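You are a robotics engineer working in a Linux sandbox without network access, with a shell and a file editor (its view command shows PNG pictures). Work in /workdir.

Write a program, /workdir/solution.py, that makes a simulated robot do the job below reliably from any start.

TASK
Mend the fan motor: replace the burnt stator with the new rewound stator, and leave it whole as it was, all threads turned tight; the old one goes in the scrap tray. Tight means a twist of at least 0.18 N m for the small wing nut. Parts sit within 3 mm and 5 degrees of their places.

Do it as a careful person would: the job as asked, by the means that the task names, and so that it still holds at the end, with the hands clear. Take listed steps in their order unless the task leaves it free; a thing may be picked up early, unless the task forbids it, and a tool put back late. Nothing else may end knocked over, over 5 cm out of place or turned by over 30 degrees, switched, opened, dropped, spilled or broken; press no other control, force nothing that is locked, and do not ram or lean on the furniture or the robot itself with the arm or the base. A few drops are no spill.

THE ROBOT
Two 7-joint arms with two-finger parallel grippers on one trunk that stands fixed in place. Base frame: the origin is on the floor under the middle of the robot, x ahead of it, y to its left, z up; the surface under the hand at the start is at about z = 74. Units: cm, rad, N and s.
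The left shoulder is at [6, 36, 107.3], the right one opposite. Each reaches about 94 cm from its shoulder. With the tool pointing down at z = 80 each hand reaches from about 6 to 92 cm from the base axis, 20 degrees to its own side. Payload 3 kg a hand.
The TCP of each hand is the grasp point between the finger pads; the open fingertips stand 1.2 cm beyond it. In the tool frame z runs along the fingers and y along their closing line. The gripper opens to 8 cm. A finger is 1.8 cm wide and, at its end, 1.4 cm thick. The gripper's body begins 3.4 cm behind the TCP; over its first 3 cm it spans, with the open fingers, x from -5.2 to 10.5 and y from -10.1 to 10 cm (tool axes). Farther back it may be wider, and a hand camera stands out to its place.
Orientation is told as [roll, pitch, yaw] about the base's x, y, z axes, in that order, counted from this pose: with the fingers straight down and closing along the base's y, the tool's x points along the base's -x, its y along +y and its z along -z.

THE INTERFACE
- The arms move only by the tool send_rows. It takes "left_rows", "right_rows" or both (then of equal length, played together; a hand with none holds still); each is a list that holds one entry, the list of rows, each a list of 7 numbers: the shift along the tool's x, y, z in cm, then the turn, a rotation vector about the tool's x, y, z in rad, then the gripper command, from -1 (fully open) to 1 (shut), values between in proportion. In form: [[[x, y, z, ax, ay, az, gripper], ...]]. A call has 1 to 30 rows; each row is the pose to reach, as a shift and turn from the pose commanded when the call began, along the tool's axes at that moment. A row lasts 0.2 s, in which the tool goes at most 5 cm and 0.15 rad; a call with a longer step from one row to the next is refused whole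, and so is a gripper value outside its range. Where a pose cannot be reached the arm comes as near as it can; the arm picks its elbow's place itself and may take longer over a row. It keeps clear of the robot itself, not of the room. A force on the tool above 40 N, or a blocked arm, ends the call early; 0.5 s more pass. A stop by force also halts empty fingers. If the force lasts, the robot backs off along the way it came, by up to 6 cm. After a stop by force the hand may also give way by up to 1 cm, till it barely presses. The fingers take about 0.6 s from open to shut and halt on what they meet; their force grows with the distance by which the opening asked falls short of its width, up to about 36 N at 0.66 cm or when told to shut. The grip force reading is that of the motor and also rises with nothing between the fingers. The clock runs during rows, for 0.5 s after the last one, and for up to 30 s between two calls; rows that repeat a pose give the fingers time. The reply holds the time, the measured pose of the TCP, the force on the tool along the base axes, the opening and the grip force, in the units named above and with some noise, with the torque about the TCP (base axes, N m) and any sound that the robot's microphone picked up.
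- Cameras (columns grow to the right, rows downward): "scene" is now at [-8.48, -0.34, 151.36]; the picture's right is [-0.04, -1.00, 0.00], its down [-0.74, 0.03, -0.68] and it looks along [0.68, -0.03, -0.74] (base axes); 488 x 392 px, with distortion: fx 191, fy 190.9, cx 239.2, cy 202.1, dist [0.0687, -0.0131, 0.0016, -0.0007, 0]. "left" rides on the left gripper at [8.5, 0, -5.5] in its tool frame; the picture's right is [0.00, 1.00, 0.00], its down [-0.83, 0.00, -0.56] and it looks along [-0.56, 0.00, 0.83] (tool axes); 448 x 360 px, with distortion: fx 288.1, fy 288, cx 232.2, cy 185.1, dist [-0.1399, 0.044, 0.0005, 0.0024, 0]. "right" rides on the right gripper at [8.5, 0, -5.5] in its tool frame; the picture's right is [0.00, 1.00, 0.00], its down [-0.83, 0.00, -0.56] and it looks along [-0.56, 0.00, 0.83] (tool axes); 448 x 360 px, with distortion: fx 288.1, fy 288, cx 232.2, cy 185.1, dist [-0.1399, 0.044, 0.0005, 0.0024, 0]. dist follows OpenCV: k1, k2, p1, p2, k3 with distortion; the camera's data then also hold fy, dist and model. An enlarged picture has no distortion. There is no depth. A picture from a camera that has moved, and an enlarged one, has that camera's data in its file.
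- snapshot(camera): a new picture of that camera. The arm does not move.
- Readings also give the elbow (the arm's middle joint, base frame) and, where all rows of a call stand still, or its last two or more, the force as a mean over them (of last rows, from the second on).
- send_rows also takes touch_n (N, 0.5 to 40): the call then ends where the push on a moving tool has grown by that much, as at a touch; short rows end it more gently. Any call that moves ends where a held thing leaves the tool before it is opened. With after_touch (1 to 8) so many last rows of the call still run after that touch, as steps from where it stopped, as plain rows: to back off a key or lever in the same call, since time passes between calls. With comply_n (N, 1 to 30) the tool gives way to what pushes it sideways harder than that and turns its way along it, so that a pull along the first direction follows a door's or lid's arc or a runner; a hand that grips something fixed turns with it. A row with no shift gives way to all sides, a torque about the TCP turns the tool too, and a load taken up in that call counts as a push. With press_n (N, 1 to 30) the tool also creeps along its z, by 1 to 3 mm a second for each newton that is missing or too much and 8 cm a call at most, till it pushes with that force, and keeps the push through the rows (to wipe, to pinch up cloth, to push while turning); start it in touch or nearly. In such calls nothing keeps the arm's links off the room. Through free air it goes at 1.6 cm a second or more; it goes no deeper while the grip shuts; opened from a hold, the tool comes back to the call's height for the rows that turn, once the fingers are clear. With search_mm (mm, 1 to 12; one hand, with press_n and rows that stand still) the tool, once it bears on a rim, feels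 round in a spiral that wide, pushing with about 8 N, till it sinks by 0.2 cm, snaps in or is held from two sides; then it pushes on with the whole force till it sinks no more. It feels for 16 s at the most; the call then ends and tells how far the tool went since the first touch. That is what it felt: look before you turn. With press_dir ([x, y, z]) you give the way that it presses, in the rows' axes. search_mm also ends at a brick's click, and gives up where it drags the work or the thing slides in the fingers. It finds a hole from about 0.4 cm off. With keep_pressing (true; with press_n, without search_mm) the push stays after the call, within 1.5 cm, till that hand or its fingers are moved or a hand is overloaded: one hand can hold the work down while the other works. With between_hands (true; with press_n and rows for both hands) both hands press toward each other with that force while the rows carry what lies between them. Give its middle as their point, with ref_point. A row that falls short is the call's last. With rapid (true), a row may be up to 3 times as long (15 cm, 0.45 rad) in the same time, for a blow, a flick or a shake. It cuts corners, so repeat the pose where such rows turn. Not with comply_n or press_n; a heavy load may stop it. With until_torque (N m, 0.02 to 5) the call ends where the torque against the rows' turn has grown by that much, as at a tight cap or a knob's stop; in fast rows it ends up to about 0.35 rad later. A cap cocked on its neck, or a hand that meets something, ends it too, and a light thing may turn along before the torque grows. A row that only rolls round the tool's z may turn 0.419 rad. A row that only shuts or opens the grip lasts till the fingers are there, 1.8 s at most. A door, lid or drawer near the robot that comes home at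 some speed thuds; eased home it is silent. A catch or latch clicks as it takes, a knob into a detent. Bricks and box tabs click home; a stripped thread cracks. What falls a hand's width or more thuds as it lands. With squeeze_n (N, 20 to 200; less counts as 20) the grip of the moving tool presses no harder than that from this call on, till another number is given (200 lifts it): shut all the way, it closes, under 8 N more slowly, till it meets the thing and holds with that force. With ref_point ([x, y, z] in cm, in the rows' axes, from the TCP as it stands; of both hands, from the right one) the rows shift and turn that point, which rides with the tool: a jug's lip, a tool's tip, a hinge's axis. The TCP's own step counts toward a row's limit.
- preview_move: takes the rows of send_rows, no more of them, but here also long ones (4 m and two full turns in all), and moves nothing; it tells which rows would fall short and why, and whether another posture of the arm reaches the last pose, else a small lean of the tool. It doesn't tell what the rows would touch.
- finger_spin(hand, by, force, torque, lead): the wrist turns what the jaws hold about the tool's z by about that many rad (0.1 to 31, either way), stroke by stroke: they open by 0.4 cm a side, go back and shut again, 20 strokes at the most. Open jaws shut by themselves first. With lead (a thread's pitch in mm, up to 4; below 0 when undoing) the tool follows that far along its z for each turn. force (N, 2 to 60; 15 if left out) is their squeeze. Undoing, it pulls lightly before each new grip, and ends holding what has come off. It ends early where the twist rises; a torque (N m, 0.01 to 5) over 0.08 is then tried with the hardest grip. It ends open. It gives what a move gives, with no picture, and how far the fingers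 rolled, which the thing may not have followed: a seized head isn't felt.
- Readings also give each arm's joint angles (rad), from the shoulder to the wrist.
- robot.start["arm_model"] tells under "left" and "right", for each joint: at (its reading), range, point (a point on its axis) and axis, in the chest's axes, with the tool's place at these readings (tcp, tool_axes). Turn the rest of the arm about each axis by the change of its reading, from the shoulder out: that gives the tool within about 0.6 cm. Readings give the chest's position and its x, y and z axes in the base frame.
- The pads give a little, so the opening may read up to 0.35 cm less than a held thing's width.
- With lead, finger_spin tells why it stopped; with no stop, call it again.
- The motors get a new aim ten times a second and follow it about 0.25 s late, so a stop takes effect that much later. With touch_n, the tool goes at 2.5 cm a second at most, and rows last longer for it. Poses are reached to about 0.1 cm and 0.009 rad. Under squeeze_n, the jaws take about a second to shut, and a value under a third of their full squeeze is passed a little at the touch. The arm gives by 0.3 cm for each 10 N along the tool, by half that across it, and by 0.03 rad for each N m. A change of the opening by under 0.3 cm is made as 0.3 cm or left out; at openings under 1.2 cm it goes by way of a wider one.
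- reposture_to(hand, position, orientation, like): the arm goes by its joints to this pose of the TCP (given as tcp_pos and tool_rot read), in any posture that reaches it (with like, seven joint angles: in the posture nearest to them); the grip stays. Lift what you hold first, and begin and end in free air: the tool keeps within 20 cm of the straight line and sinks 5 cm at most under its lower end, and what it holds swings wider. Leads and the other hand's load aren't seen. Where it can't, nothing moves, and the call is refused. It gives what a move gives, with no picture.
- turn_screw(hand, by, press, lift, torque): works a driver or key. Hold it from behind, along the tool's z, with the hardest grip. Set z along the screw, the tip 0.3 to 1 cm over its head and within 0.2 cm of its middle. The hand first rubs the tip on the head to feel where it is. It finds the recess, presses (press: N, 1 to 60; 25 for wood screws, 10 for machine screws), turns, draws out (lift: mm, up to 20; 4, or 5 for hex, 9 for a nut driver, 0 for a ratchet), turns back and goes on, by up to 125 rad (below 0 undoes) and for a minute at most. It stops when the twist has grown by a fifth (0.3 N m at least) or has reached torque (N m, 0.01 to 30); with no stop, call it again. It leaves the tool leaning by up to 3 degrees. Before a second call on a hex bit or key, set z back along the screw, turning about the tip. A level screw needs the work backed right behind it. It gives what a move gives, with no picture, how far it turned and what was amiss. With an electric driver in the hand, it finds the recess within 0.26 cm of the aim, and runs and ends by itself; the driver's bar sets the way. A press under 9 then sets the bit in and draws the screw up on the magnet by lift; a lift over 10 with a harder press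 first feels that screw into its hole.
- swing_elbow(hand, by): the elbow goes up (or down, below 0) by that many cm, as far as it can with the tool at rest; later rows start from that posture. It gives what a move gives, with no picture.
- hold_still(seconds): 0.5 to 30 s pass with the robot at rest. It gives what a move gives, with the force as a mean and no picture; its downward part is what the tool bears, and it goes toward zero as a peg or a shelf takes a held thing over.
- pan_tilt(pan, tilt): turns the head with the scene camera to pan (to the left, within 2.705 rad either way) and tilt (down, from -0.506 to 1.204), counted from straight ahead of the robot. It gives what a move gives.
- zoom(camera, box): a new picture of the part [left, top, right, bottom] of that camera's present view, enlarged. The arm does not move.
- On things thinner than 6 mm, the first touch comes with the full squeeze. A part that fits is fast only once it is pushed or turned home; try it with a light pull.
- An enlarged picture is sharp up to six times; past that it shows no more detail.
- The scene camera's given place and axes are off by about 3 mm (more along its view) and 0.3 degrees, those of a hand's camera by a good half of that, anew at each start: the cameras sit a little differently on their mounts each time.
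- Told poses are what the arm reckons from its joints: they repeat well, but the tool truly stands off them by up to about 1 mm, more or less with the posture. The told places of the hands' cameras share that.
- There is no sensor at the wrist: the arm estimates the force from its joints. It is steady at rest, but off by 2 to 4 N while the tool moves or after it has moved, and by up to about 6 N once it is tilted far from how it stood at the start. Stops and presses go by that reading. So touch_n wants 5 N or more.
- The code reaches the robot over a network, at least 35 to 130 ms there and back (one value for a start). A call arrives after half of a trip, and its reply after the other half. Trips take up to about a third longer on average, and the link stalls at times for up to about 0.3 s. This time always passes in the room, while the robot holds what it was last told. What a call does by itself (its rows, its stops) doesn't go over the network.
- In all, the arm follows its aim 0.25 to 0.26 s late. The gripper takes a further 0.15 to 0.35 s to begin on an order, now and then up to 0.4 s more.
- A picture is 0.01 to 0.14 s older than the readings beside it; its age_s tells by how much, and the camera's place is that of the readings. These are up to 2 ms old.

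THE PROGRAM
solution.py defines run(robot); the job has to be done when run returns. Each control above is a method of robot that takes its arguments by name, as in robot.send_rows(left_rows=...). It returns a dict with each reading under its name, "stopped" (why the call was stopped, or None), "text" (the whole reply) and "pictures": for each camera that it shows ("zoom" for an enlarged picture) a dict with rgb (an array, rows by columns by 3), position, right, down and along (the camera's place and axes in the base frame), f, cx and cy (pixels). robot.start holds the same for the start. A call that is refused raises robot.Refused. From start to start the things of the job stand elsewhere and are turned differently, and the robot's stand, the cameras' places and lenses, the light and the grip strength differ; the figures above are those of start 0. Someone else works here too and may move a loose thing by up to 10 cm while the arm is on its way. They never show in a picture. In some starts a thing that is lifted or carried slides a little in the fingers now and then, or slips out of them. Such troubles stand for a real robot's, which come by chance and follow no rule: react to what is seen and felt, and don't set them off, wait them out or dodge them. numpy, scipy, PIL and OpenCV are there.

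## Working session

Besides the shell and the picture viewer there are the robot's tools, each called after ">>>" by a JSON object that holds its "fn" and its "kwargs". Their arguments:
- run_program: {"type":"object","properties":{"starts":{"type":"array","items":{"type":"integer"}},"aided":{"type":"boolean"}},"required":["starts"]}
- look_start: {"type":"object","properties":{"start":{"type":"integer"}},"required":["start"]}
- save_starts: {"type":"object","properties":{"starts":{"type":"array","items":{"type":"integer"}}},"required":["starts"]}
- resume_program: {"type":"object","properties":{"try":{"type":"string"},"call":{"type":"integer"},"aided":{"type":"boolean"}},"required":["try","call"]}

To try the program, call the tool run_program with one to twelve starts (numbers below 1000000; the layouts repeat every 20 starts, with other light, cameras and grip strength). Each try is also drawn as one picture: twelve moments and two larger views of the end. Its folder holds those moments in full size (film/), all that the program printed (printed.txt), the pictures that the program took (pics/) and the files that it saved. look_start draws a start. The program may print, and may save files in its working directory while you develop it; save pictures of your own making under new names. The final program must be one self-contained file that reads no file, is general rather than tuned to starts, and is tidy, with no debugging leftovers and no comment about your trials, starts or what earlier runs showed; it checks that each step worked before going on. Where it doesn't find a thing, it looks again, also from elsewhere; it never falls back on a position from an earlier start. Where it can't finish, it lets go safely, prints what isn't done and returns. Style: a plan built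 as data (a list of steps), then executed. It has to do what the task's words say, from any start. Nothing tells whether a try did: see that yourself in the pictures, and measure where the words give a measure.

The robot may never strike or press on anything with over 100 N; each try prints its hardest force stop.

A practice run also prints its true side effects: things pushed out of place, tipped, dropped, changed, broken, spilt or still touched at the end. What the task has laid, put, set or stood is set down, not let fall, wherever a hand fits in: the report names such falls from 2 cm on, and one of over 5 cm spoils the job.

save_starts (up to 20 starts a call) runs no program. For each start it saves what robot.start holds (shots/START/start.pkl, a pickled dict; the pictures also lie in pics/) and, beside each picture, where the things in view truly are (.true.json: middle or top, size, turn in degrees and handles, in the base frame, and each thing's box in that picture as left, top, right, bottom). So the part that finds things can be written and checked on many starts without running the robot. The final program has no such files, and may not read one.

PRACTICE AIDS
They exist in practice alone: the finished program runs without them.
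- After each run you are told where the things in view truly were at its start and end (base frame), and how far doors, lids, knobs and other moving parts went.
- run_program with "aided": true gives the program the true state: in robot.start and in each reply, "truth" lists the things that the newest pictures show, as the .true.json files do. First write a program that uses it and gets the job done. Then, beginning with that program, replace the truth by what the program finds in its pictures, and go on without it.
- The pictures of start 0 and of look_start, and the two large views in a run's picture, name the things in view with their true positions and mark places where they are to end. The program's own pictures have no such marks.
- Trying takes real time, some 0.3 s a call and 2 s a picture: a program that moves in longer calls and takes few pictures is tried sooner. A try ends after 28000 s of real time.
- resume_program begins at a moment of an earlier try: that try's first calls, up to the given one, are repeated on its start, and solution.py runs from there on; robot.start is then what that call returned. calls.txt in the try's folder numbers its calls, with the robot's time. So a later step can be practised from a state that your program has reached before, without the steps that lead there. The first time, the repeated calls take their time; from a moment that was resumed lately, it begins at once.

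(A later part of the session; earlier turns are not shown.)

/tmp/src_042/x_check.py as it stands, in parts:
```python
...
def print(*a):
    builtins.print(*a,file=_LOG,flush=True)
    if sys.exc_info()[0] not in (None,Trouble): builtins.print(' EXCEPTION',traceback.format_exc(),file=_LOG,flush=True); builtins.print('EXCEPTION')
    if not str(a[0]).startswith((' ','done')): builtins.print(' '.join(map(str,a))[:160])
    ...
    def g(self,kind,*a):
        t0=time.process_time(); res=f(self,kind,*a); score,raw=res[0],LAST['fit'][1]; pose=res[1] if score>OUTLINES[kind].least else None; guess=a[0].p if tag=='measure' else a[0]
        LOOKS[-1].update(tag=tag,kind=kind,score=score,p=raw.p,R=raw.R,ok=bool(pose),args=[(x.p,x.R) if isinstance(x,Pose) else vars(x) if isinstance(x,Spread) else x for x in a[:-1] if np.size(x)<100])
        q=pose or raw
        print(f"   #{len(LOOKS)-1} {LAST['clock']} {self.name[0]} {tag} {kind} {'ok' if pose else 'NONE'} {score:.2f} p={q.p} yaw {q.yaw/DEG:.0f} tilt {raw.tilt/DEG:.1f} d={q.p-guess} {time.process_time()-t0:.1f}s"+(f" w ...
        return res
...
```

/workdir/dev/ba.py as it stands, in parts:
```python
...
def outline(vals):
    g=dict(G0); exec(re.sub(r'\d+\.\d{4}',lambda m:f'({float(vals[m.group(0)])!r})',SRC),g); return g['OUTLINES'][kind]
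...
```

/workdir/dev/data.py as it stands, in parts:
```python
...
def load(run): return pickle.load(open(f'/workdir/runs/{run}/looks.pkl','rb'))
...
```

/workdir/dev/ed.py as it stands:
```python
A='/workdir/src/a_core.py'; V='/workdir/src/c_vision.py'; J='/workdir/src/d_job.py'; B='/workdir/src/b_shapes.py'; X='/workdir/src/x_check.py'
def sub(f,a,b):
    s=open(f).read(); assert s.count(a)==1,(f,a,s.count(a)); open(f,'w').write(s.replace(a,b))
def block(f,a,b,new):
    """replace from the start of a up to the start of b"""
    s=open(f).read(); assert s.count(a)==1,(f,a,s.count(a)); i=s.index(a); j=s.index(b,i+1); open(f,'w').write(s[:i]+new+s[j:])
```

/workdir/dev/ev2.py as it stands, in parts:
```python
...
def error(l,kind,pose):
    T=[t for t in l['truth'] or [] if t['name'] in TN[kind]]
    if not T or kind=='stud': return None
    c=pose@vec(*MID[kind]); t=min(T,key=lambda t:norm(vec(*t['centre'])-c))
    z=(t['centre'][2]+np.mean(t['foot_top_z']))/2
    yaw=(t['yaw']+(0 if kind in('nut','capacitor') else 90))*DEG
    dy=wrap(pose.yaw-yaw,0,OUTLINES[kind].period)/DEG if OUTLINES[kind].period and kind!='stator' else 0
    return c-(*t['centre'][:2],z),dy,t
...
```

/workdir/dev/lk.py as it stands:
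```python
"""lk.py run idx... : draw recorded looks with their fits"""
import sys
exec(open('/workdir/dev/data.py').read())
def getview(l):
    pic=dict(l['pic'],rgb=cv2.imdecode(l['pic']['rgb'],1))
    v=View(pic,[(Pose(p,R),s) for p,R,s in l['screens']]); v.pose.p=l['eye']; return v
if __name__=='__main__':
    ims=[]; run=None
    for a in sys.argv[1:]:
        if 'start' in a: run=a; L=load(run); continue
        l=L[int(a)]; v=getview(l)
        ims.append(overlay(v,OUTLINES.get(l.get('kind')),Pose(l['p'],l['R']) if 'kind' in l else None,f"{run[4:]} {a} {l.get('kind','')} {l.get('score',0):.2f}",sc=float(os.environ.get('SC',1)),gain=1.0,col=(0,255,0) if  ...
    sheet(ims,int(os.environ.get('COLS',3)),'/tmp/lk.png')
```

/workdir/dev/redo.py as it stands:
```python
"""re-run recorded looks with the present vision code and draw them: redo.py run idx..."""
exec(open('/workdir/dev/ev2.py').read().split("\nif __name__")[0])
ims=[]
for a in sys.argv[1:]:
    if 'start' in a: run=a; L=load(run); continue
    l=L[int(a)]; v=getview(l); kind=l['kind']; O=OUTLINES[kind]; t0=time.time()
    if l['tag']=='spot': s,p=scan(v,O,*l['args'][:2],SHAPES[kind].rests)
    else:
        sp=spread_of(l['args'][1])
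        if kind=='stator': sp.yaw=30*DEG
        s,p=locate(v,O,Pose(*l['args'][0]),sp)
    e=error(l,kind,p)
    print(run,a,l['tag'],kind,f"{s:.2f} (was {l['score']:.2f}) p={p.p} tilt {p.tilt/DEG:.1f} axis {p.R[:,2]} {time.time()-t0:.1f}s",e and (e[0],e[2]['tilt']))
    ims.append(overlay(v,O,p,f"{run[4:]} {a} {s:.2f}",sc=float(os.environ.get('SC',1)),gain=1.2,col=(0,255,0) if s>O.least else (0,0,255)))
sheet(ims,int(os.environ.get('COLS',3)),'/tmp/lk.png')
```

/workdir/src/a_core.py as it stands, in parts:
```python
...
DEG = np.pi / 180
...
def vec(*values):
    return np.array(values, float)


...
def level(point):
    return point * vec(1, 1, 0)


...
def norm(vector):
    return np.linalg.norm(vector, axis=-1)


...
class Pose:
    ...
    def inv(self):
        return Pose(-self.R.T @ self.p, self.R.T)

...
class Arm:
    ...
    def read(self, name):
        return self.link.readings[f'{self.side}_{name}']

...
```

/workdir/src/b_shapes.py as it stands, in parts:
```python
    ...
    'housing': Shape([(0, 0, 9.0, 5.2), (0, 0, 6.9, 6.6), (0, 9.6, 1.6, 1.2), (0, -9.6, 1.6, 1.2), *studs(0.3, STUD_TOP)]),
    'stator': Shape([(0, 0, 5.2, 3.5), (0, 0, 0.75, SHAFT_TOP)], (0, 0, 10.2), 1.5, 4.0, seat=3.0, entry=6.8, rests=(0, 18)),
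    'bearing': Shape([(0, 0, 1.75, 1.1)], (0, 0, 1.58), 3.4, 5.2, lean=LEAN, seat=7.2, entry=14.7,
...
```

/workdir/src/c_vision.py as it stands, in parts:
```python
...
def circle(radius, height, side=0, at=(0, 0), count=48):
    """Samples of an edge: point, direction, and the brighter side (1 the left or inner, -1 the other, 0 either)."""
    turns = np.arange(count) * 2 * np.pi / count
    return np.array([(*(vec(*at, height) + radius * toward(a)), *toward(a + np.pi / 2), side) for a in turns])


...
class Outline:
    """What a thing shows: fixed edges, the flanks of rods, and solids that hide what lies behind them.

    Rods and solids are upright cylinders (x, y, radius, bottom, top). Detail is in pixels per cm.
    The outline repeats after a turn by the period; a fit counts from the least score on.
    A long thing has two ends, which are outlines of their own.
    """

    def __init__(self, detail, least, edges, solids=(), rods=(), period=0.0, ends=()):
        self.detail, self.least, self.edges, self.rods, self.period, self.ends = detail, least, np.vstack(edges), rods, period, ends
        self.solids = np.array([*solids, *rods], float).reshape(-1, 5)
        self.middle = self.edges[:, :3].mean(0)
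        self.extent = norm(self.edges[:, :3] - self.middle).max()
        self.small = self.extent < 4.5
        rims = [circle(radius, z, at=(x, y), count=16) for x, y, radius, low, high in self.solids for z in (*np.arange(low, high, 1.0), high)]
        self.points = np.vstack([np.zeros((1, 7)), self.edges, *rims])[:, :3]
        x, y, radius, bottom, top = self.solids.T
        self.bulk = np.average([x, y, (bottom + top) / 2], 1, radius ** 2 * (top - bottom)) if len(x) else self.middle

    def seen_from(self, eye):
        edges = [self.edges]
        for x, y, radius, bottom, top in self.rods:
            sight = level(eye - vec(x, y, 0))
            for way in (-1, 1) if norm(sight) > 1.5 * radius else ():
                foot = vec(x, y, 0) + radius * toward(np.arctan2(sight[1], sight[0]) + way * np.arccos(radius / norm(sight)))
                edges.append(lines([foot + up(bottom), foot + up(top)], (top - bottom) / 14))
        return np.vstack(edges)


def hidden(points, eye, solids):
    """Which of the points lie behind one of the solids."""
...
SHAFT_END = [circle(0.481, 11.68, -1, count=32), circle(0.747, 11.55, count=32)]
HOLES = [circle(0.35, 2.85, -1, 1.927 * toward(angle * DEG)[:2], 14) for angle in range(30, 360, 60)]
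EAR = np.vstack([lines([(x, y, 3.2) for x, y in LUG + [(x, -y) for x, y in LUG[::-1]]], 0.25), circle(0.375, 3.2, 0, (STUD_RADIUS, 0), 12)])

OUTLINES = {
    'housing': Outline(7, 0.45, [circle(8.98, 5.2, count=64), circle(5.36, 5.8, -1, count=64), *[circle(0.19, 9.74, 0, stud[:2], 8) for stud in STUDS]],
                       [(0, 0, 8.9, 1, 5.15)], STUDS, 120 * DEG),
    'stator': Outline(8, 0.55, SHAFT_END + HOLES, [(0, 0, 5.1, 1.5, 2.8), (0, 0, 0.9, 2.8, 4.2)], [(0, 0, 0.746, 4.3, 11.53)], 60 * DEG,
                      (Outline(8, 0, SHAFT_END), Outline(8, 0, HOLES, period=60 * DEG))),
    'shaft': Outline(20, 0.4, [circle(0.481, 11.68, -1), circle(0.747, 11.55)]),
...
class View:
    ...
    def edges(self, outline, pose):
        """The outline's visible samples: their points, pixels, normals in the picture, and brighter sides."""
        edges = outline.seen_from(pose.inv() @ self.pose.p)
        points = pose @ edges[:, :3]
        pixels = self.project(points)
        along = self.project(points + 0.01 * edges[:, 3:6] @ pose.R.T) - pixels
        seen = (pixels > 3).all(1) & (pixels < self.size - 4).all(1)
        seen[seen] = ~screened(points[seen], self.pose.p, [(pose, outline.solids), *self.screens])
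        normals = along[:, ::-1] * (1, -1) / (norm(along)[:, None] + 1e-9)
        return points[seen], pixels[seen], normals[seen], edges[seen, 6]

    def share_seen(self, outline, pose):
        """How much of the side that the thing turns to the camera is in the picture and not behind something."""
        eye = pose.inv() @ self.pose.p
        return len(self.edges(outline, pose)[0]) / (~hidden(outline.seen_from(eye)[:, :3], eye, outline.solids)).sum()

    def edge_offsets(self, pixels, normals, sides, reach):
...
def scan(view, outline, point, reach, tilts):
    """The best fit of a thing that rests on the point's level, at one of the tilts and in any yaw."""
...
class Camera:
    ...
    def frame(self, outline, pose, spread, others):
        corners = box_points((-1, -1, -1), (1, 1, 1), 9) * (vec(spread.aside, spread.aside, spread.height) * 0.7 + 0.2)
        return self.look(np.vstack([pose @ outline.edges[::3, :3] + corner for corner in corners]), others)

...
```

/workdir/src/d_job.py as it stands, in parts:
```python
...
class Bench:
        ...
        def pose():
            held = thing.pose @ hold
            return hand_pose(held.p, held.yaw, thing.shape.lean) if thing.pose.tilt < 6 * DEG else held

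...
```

View /tmp/lk.png

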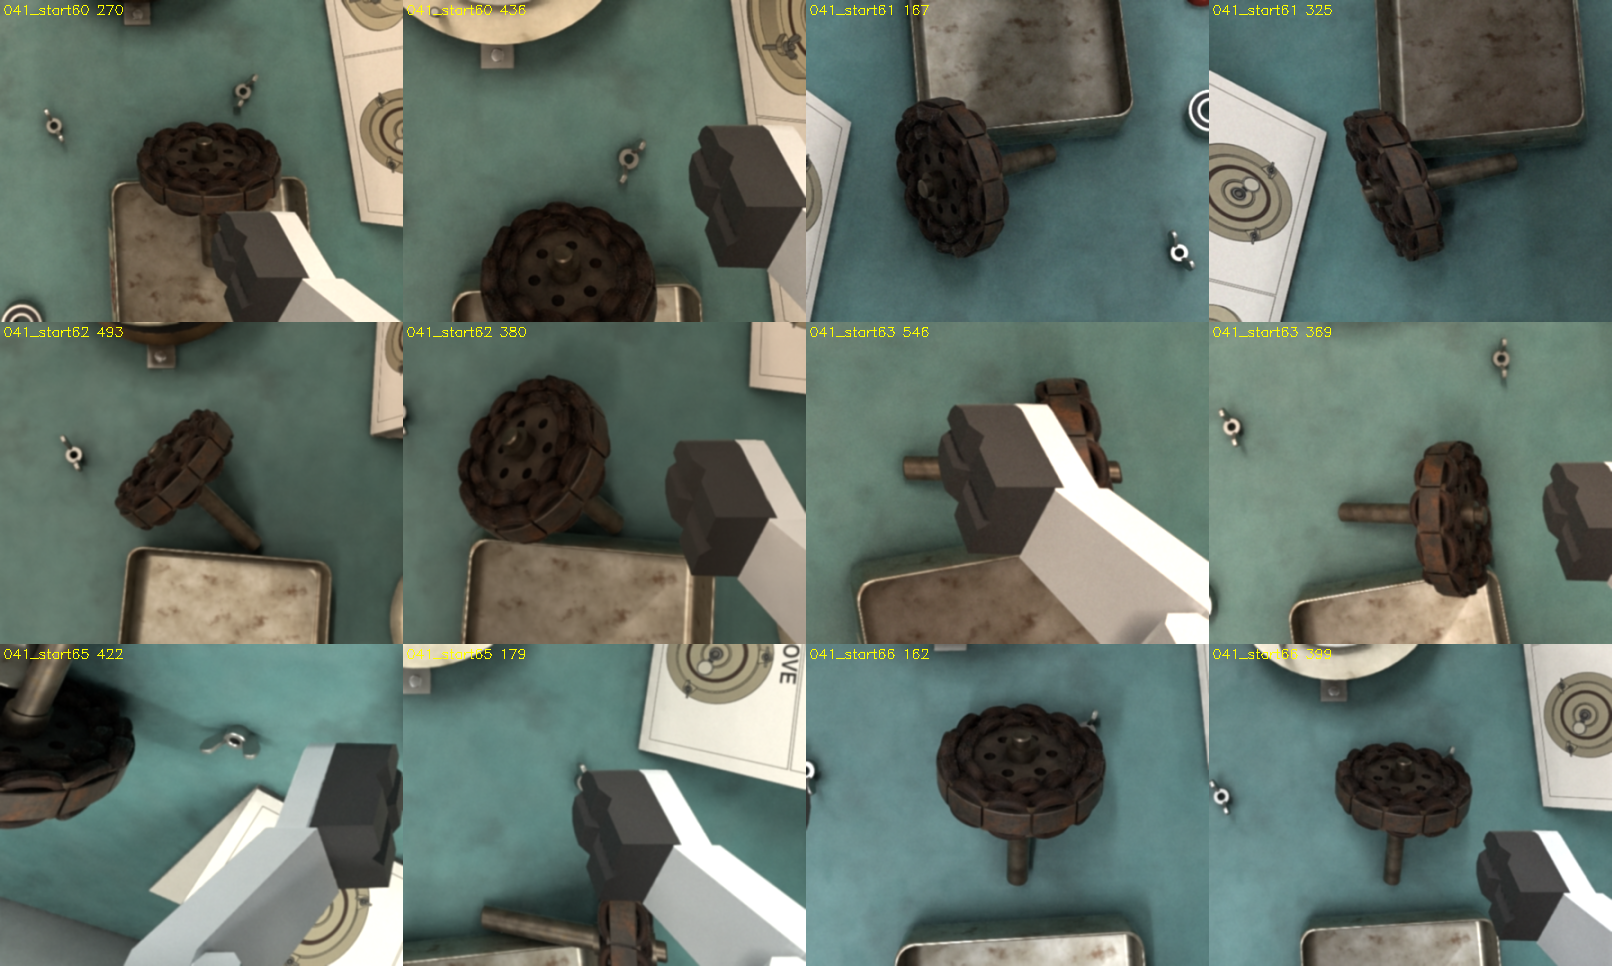

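```bash
cd /workdir && python - <<'E'
exec(open('dev/ed.py').read())
sub(V,'''    A long thing has two ends, which are outlines of their own.
    """

    def __init__(self, detail, least, edges, solids=(), rods=(), period=0.0, ends=()):
        self.detail, self.least, self.edges, self.rods, self.period, self.ends = detail, least, np.vstack(edges), rods, period, ends
''','''    A long thing has two ends, which are outlines of their own, and shows other edges when it has fallen over.
    """

    def __init__(self, detail, least, edges, solids=(), rods=(), period=0.0, ends=(), fallen=None):
        self.detail, self.least, self.rods, self.period, self.ends = detail, least, rods, period, ends
        self.edges, self.fallen = np.vstack(edges), np.vstack(fallen or edges)
''')
sub(V,'''    def seen_from(self, eye):
        edges = [self.edges]
''','''    def edges_at(self, pose):
        return self.fallen if pose.tilt > 75 * DEG else self.edges

    def seen_from(self, eye, pose):
        """The edges in the thing's own frame, with the flanks that its rods turn to the eye."""
        edges, eye = [self.edges_at(pose)], pose.inv() @ eye
''')
sub(V,"        edges = outline.seen_from(pose.inv() @ self.pose.p)\n","        edges = outline.seen_from(self.pose.p, pose)\n")
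sub(V,'''        eye = pose.inv() @ self.pose.p
        return len(self.edges(outline, pose)[0]) / (~hidden(outline.seen_from(eye)[:, :3], eye, outline.solids)).sum()
''','''        points = outline.seen_from(self.pose.p, pose)[:, :3]
        return len(self.edges(outline, pose)[0]) / (~hidden(points, pose.inv() @ self.pose.p, outline.solids)).sum()
''')
sub(V,"pose @ outline.edges[::3, :3] + corner","pose @ outline.edges_at(pose)[::3, :3] + corner")
sub(V,"                      (Outline(8, 0, SHAFT_END), Outline(8, 0, HOLES, period=60 * DEG))),","                      (Outline(8, 0, SHAFT_END), Outline(8, 0, HOLES, period=60 * DEG)), STATOR_RIM),")
sub(V,"EAR = np.vstack(","STATOR_RIM = [circle(5.2, 1.5), circle(5.2, 2.85), circle(0.747, 11.55, count=16), circle(0.45, 0, count=10)]\nEAR = np.vstack(")
sub(B,"rests=(0, 18)),","rests=(0, 18, 117), waist=(0, 0, 9.0)),")
E
grep -n seen_from dev/*.py; COLS=4 SC=0.9 python dev/redo.py 041_start60 270 041_start61 167 325 041_start62 380 493 041_start63 369 546 041_start66 162 399 041_start67 164 512 041_start60 436
```

```text
dev/ba.py:11:def differs(A,B): a,b=A.seen_from(eye),B.seen_from(eye); return a.shape!=b.shape or abs(a-b).max()>1e-7
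dev/ba.py:58:            e=Q.inv()@v.pose.p; base=O.seen_from(e); pts,pix,nor,sid=v.edges(O,Q)
dev/ba.py:65:                b=op.seen_from(e); D.append((((b-base)[idx,:3]@Q.R.T)*pull).sum(1)/1e-4 if b.shape==base.shape else 0*off)
041_start60 270 spot stator 0.49 (was 0.40) p=[ 52.02 -25.89  79.73] tilt 116.0 axis [ 0.18 -0.88 -0.44] 4.2s (array([-0.04,  0.06, -0.31]), 115)
041_start61 167 spot stator 0.56 (was 0.34) p=[ 59.28 -10.61  79.61] tilt 116.5 axis [-0.77 -0.45 -0.45] 4.5s (array([-0.24, -0.06, -0.28]), 117)
041_start61 325 spot stator 0.42 (was 0.30) p=[ 49.63 -14.85  79.87] tilt 119.9 axis [-0.13  0.86 -0.5 ] 3.7s (array([-6.11,  3.37, -0.33]), 117)
041_start62 380 spot stator 0.57 (was 0.32) p=[ 53.78 -13.91  80.13] tilt 120.1 axis [ 0.65 -0.58 -0.5 ] 3.3s (array([-0.24,  0.22, -0.11]), 117)
041_start62 493 spot stator 0.48 (was 0.29) p=[ 54.09 -14.05  79.87] tilt 114.4 axis [ 0.67 -0.62 -0.41] 3.9s (array([ 0.22, -0.14,  0.16]), 117)
041_start63 369 spot stator 0.61 (was 0.32) p=[ 68.75 -30.22  80.42] tilt 119.9 axis [-0.86 -0.11 -0.5 ] 4.0s (array([0.22, 0.04, 0.23]), 117)
041_start63 546 spot stator 0.27 (was 0.27) p=[ 66.7  -27.71  78.15] tilt 25.8 axis [-0.41  0.15  0.9 ] 2.6s (array([0.8 , 4.07, 6.14]), 117)
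041_start66 162 spot stator 0.61 (was 0.37) p=[ 58.59 -15.62  79.81] tilt 117.1 axis [-0.01 -0.89 -0.46] 3.5s (array([ 0.02,  0.17, -0.13]), 117)
041_start66 399 spot stator 0.62 (was 0.35) p=[ 58.6  -15.58  79.89] tilt 117.1 axis [-0.01 -0.89 -0.46] 3.5s (array([ 0.02,  0.21, -0.05]), 117)
041_start67 164 spot stator 0.60 (was 0.35) p=[68.34 -7.86 79.88] tilt 117.0 axis [-0.04 -0.89 -0.45] 3.6s (array([ 0.22,  0.14, -0.07]), 117)
041_start67 512 spot stator 0.72 (was 0.40) p=[68.11 -7.96 79.84] tilt 117.3 axis [-0.04 -0.89 -0.46] 3.3s (array([ 0.  ,  0.05, -0.14]), 117)
041_start60 436 spot stator 0.34 (was 0.34) p=[ 55.53 -24.46  74.67] tilt 10.0 axis [ 0.13 -0.11  0.98] 3.7s (array([3.21, 5.99, 2.96]), 115)
```

View /tmp/lk.png

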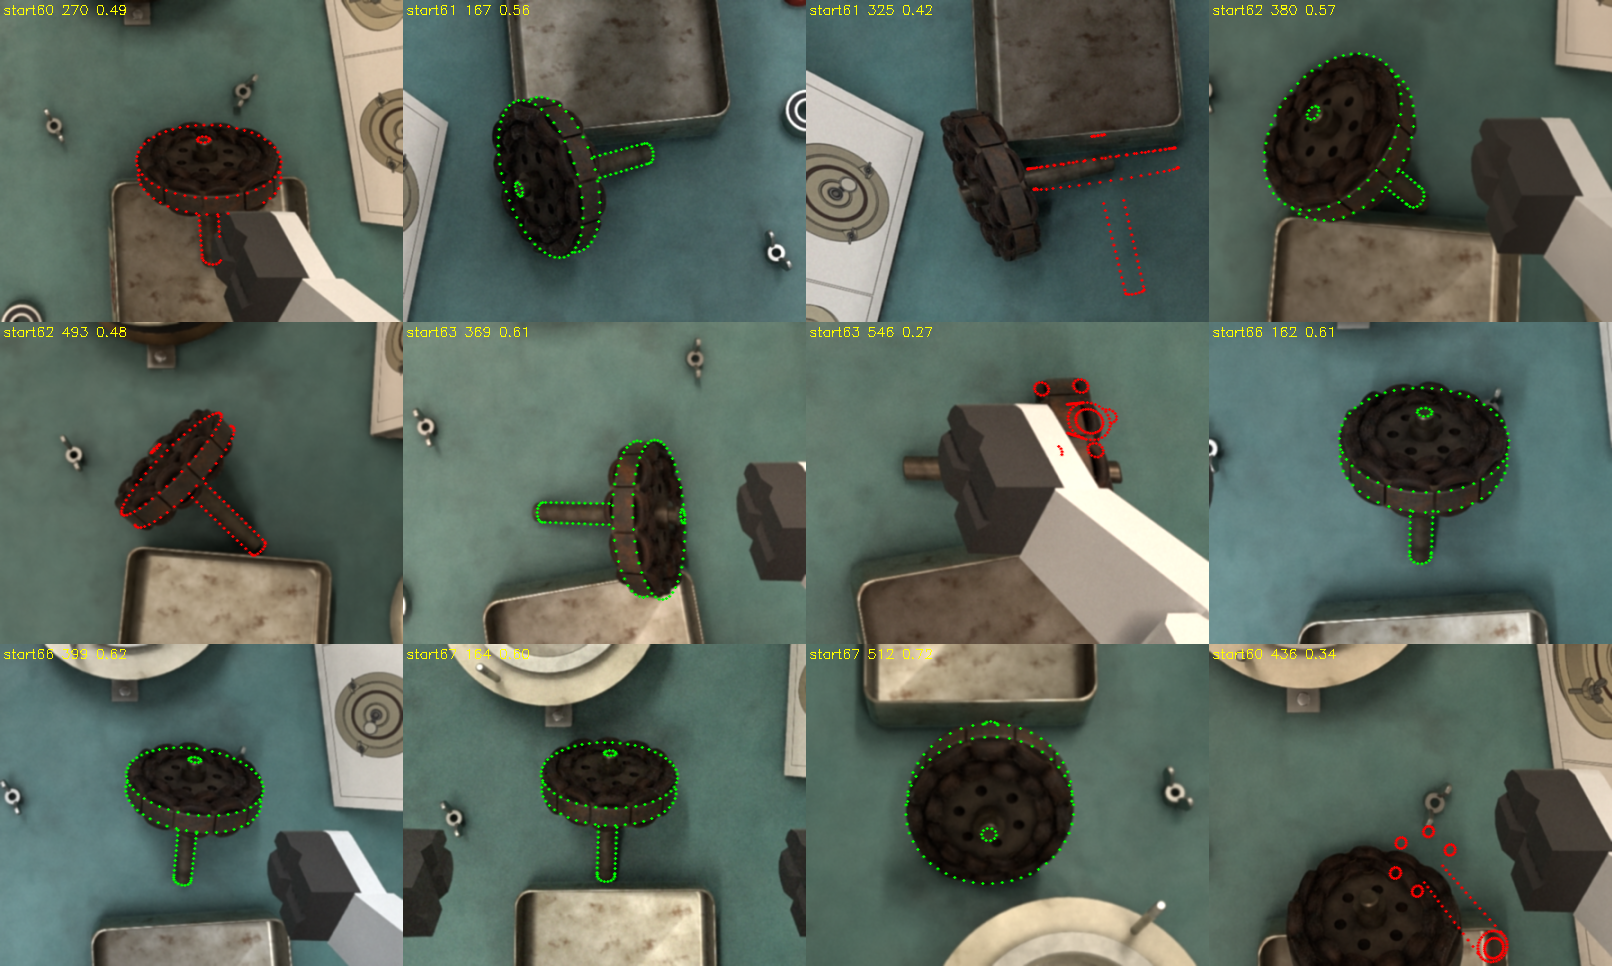

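```bash
cd /workdir && cat > /tmp/p5.py <<'E'
exec(open('/workdir/dev/ev2.py').read().split("\nif __name__")[0])
import random
random.seed(1); O=OUTLINES['stator']; good=[]; bad=[]
for run in sys.argv[1:]:
    L=load(run); K=[k for k,l in enumerate(L) if l['tag']=='spot' and l['kind']=='stator' and l['truth']]
    near=[k for k in K if any(t['name']=='burnt stator' and t['tilt']>75 and norm(level(vec(*t['centre'])-L[k]['args'][0]))<7 for t in L[k]['truth'])]
    for k in sorted(set(random.sample(K,min(len(K),22))+random.sample(near,min(len(near),12)))):
        l=L[k]; s,p=scan(getview(l),O,*l['args'][:2],(117,)); e=error(l,'stator',p)
        ok=e is not None and norm(e[0])<1.5 and abs(e[2]['tilt']-p.tilt/DEG)<15
        (good if ok else bad).append((round(s,2),run[4:],k,l['cam'][0],round(p.tilt/DEG),round(float(norm(e[0])),1) if ok else 0))
print('good',sorted(g[0] for g in good)); print('errs',sorted(g[5] for g in good)); print('bad',len(bad),sorted(bad,reverse=True)[:10])
E
(OMP_NUM_THREADS=1 python /tmp/p5.py 041_start60 041_start61 041_start62 041_start63 > /tmp/p5a.txt &) ; OMP_NUM_THREADS=1 python /tmp/p5.py 041_start65 041_start66 041_start67 041_start64; sleep 20; cat /tmp/p5a.txt
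```

```text
good [np.float64(0.33), np.float64(0.4), np.float64(0.4), np.float64(0.46), np.float64(0.46), np.float64(0.47), np.float64(0.48), np.float64(0.5), np.float64(0.52), np.float64(0.54), np.float64(0.55), np.float64(0.57), np.float64(0.58), np.float64(0.58), np.float64(0.58), np.float64(0.59), np.float64(0.59), np.float64(0.61), np.float64(0.61), np.float64(0.61), np.float64(0.61), np.float64(0.62), np.float64(0.62), np.float64(0.62), np.float64(0.62), np.float64(0.62), np.float64(0.64), np.float64(0.65), np.float64(0.67), np.float64(0.68)]
errs [0.1, 0.1, 0.1, 0.1, 0.1, 0.1, 0.1, 0.1, 0.1, 0.1, 0.2, 0.2, 0.2, 0.2, 0.2, 0.2, 0.2, 0.2, 0.2, 0.2, 0.3, 0.3, 0.4, 0.4, 0.4, 0.4, 0.5, 0.5, 1.1, 1.5]
bad 82 [(np.float64(0.52), 'start64', 150, 'l', 128, 0), (np.float64(0.51), 'start64', 144, 'l', 129, 0), (np.float64(0.5), 'start67', 480, 'l', 127, 0), (np.float64(0.5), 'start67', 479, 'l', 127, 0), (np.float64(0.5), 'start64', 162, 'l', 129, 0), (np.float64(0.48), 'start67', 379, 'r', 123, 0), (np.float64(0.48), 'start66', 502, 'l', 117, 0), (np.float64(0.48), 'start64', 124, 'r', 126, 0), (np.float64(0.47), 'start67', 360, 'r', 121, 0), (np.float64(0.47), 'start66', 340, 'r', 117, 0)]
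good [np.float64(0.18), np.float64(0.35), np.float64(0.37), np.float64(0.41), np.float64(0.43), np.float64(0.44), np.float64(0.44), np.float64(0.45), np.float64(0.48), np.float64(0.49), np.float64(0.49), np.float64(0.5), np.float64(0.51), np.float64(0.51), np.float64(0.52), np.float64(0.53), np.float64(0.54), np.float64(0.55), np.float64(0.56), np.float64(0.56), np.float64(0.56), np.float64(0.58), np.float64(0.58), np.float64(0.58), np.float64(0.59), np.float64(0.6), np.float64(0.61)]
errs [0.1, 0.1, 0.1, 0.3, 0.3, 0.3, 0.3, 0.3, 0.3, 0.3, 0.3, 0.3, 0.4, 0.4, 0.4, 0.4, 0.4, 0.5, 0.5, 0.6, 0.6, 0.7, 0.8, 0.8, 0.9, 0.9, 1.5]
bad 102 [(np.float64(0.59), 'start62', 431, 's', 126, 0), (np.float64(0.56), 'start62', 534, 's', 126, 0), (np.float64(0.51), 'start62', 234, 'l', 124, 0), (np.float64(0.5), 'start63', 384, 'r', 120, 0), (np.float64(0.5), 'start63', 305, 'r', 125, 0), (np.float64(0.5), 'start62', 161, 'r', 115, 0), (np.float64(0.5), 'start61', 381, 'r', 132, 0), (np.float64(0.48), 'start62', 361, 'r', 126, 0), (np.float64(0.48), 'start62', 295, 'l', 120, 0), (np.float64(0.48), 'start60', 400, 'r', 125, 0)]
```

```bash
cd /workdir && ls && wc -l src/* && cat dev/build.sh && diff -r /tmp/src_042 src | head -400
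```

```text
__pycache__
dev
m.png
m2.png
pics
runs
shots
solution.py
src
start0
summ.py
   284 src/a_core.py
   101 src/b_shapes.py
   455 src/c_vision.py
   992 src/d_job.py
   162 src/x_check.py
   151 src/x_truth.py
  2145 total
#!/bin/sh
# build.sh final | check ['python line' ...]
cd /workdir
{ cat src/a_core.py; echo; echo; cat src/b_shapes.py; echo; echo; cat src/c_vision.py; echo; echo; cat src/d_job.py; } > solution.py
if [ "$1" = check ]; then cat src/x_check.py >> solution.py; shift; for l in "$@"; do echo "$l" >> solution.py; done; fi
python -m py_compile solution.py; python -m pyflakes solution.py 2>/dev/null | head
diff -r /tmp/src_042/a_core.py src/a_core.py
160a161
>         self.middle_yaw = -50 * DEG * self.sign
189c190
<         return wrap(pose.yaw, -50 * DEG * self.sign)
---
>         return wrap(pose.yaw, self.middle_yaw)
diff -r /tmp/src_042/b_shapes.py src/b_shapes.py
21,22c21,22
< CREPT, SHIFTED, SPUN = Spread(2.0, 0.2, 1, 15), Spread(2.0, 0.2, 1, 0), Spread(1.1, 0.7, 1, 90)
< SHAFT = Spread(0.8, 0.4, 0.5, 0)
---
> SHIFTED, CREPT, TURNED = Spread(2.0, 0.2, 1, 0), Spread(2.0, 0.2, 1, 15), Spread(2.5, 0.2, 1, 55)
> SPUN, SHAFT = Spread(1.1, 0.7, 1, 90), Spread(0.8, 0.4, 0.5, 0)
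50c50
<     'stator': Shape([(0, 0, 5.2, 3.5), (0, 0, 0.75, SHAFT_TOP)], (0, 0, 10.2), 1.5, 4.0, seat=3.0, entry=6.8, rests=(0, 18)),
---
>     'stator': Shape([(0, 0, 5.2, 3.5), (0, 0, 0.75, SHAFT_TOP)], (0, 0, 10.2), 1.5, 4.0, seat=3.0, entry=6.8, rests=(0, 18, 117), waist=(0, 0, 9.0)),
diff -r /tmp/src_042/c_vision.py src/c_vision.py
27c27
<     A long thing has two ends, which are outlines of their own.
---
>     A long thing has two ends, which are outlines of their own, and shows other edges when it has fallen over.
30,31c30,32
<     def __init__(self, detail, least, edges, solids=(), rods=(), period=0.0, ends=()):
<         self.detail, self.least, self.edges, self.rods, self.period, self.ends = detail, least, np.vstack(edges), rods, period, ends
---
>     def __init__(self, detail, least, edges, solids=(), rods=(), period=0.0, ends=(), fallen=None):
>         self.detail, self.least, self.rods, self.period, self.ends = detail, least, rods, period, ends
>         self.edges, self.fallen = np.vstack(edges), np.vstack(fallen or edges)
41,42c42,47
<     def seen_from(self, eye):
<         edges = [self.edges]
---
>     def edges_at(self, pose):
>         return self.fallen if pose.tilt > 75 * DEG else self.edges
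> 
>     def seen_from(self, eye, pose):
>         """The edges in the thing's own frame, with the flanks that its rods turn to the eye."""
>         edges, eye = [self.edges_at(pose)], pose.inv() @ eye
81a87
> STATOR_RIM = [circle(5.2, 1.5), circle(5.2, 2.85), circle(0.747, 11.55, count=16), circle(0.45, 0, count=10)]
88c94
<                       (Outline(8, 0, SHAFT_END), Outline(8, 0, HOLES, period=60 * DEG))),
---
>                       (Outline(8, 0, SHAFT_END), Outline(8, 0, HOLES, period=60 * DEG)), STATOR_RIM),
144c150
<         edges = outline.seen_from(pose.inv() @ self.pose.p)
---
>         edges = outline.seen_from(self.pose.p, pose)
155,156c161,162
<         eye = pose.inv() @ self.pose.p
<         return len(self.edges(outline, pose)[0]) / (~hidden(outline.seen_from(eye)[:, :3], eye, outline.solids)).sum()
---
>         points = outline.seen_from(self.pose.p, pose)[:, :3]
>         return len(self.edges(outline, pose)[0]) / (~hidden(points, pose.inv() @ self.pose.p, outline.solids)).sum()
317c323
< def levelled(kind, pose):
---
> def levelled(kind, pose, limit=6 * DEG):
319c325
<     if kind in ('stator', 'cover') or pose.tilt > 6 * DEG:
---
>     if kind in ('stator', 'cover') or pose.tilt > limit:
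412c418
<         return self.look(np.vstack([pose @ outline.edges[::3, :3] + corner for corner in corners]), others)
---
>         return self.look(np.vstack([pose @ outline.edges_at(pose)[::3, :3] + corner for corner in corners]), others)
diff -r /tmp/src_042/d_job.py src/d_job.py
49a50,54
>     def note(self, thing, pose, spread):
>         """Notes where a thing is. With nothing but the mat under it, it does not stand aslant."""
>         free = self.terrain(0.5, [thing]).under(pose @ thing.underside()).max() < self.table
>         thing.pose, thing.spread = levelled(thing.kind, pose, free * 20 * DEG), spread
> 
55c60
<             thing.pose, thing.spread = pose, RESTING
---
>             self.note(thing, pose, RESTING)
174c179
<         thing.pose, thing.spread = pose, ROUGH
---
>         self.note(thing, pose, ROUGH)
504c509,510
< SWING = 95 * DEG
---
> SWING, RUN_UP = 95 * DEG, 24 * DEG
> CRANK_GAP, CRANK_HEIGHT = 1.2, 1.9
578c584
<                 if max(efforts) < np.inf:
---
>                 if max(efforts) < np.inf and abs(arm.yaw_of(poses[0]) - arm.middle_yaw) + SWING + RUN_UP < np.pi:
604c610,613
<         self.find(nut)
---
>         expected = self.place_of(nut).p
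>         self.see_motor(self.look_over(self.housing.pose.p, 23), TURNED)
>         if norm(self.place_of(nut).p - expected) < 0.7:
>             self.find(nut)
616c625
<             radius = radii[np.argmax(norm(beyond) >= 1.0)]
---
>             radius = radii[np.argmax(norm(beyond) >= CRANK_GAP)]
618c627
<             path.append(hand_pose(level(stud) + radius * toward(phase) + up(self.table + rise + 2.05), yaw))
---
>             path.append(hand_pose(level(stud) + radius * toward(phase) + up(self.table + rise + CRANK_HEIGHT), yaw))
623c632
<         nut.pose = upright(level(stud) + up(path[-1].p[2] - 2.05), wing + angle)
---
>         nut.pose = upright(level(stud) + up(path[-1].p[2] - CRANK_HEIGHT), wing + angle)
642,643c651,653
<                 for turn in (24, 16, 8, 0):
<                     arm.follow(arm.route(arm.pose, self.wrench_pose(nut.pose, yaw + way * turn * DEG).moved(up(2 + turn / 16)), 4, 8 * DEG)[1:])
---
>                 for share in np.linspace(1, 0, 4):
>                     pose = self.wrench_pose(nut.pose, yaw + way * share * RUN_UP).moved(up(2 + 1.5 * share))
>                     arm.follow(arm.route(arm.pose, pose, 4, 8 * DEG)[1:])
676c686
<             self.crank(arm, nut, middle, 2 * np.pi * turns + (middle + 70 * DEG - nut.pose.yaw) % np.pi)
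---
>             self.crank(arm, nut, middle, 2 * np.pi * turns + (middle + 78 * DEG - nut.pose.yaw) % np.pi)
```

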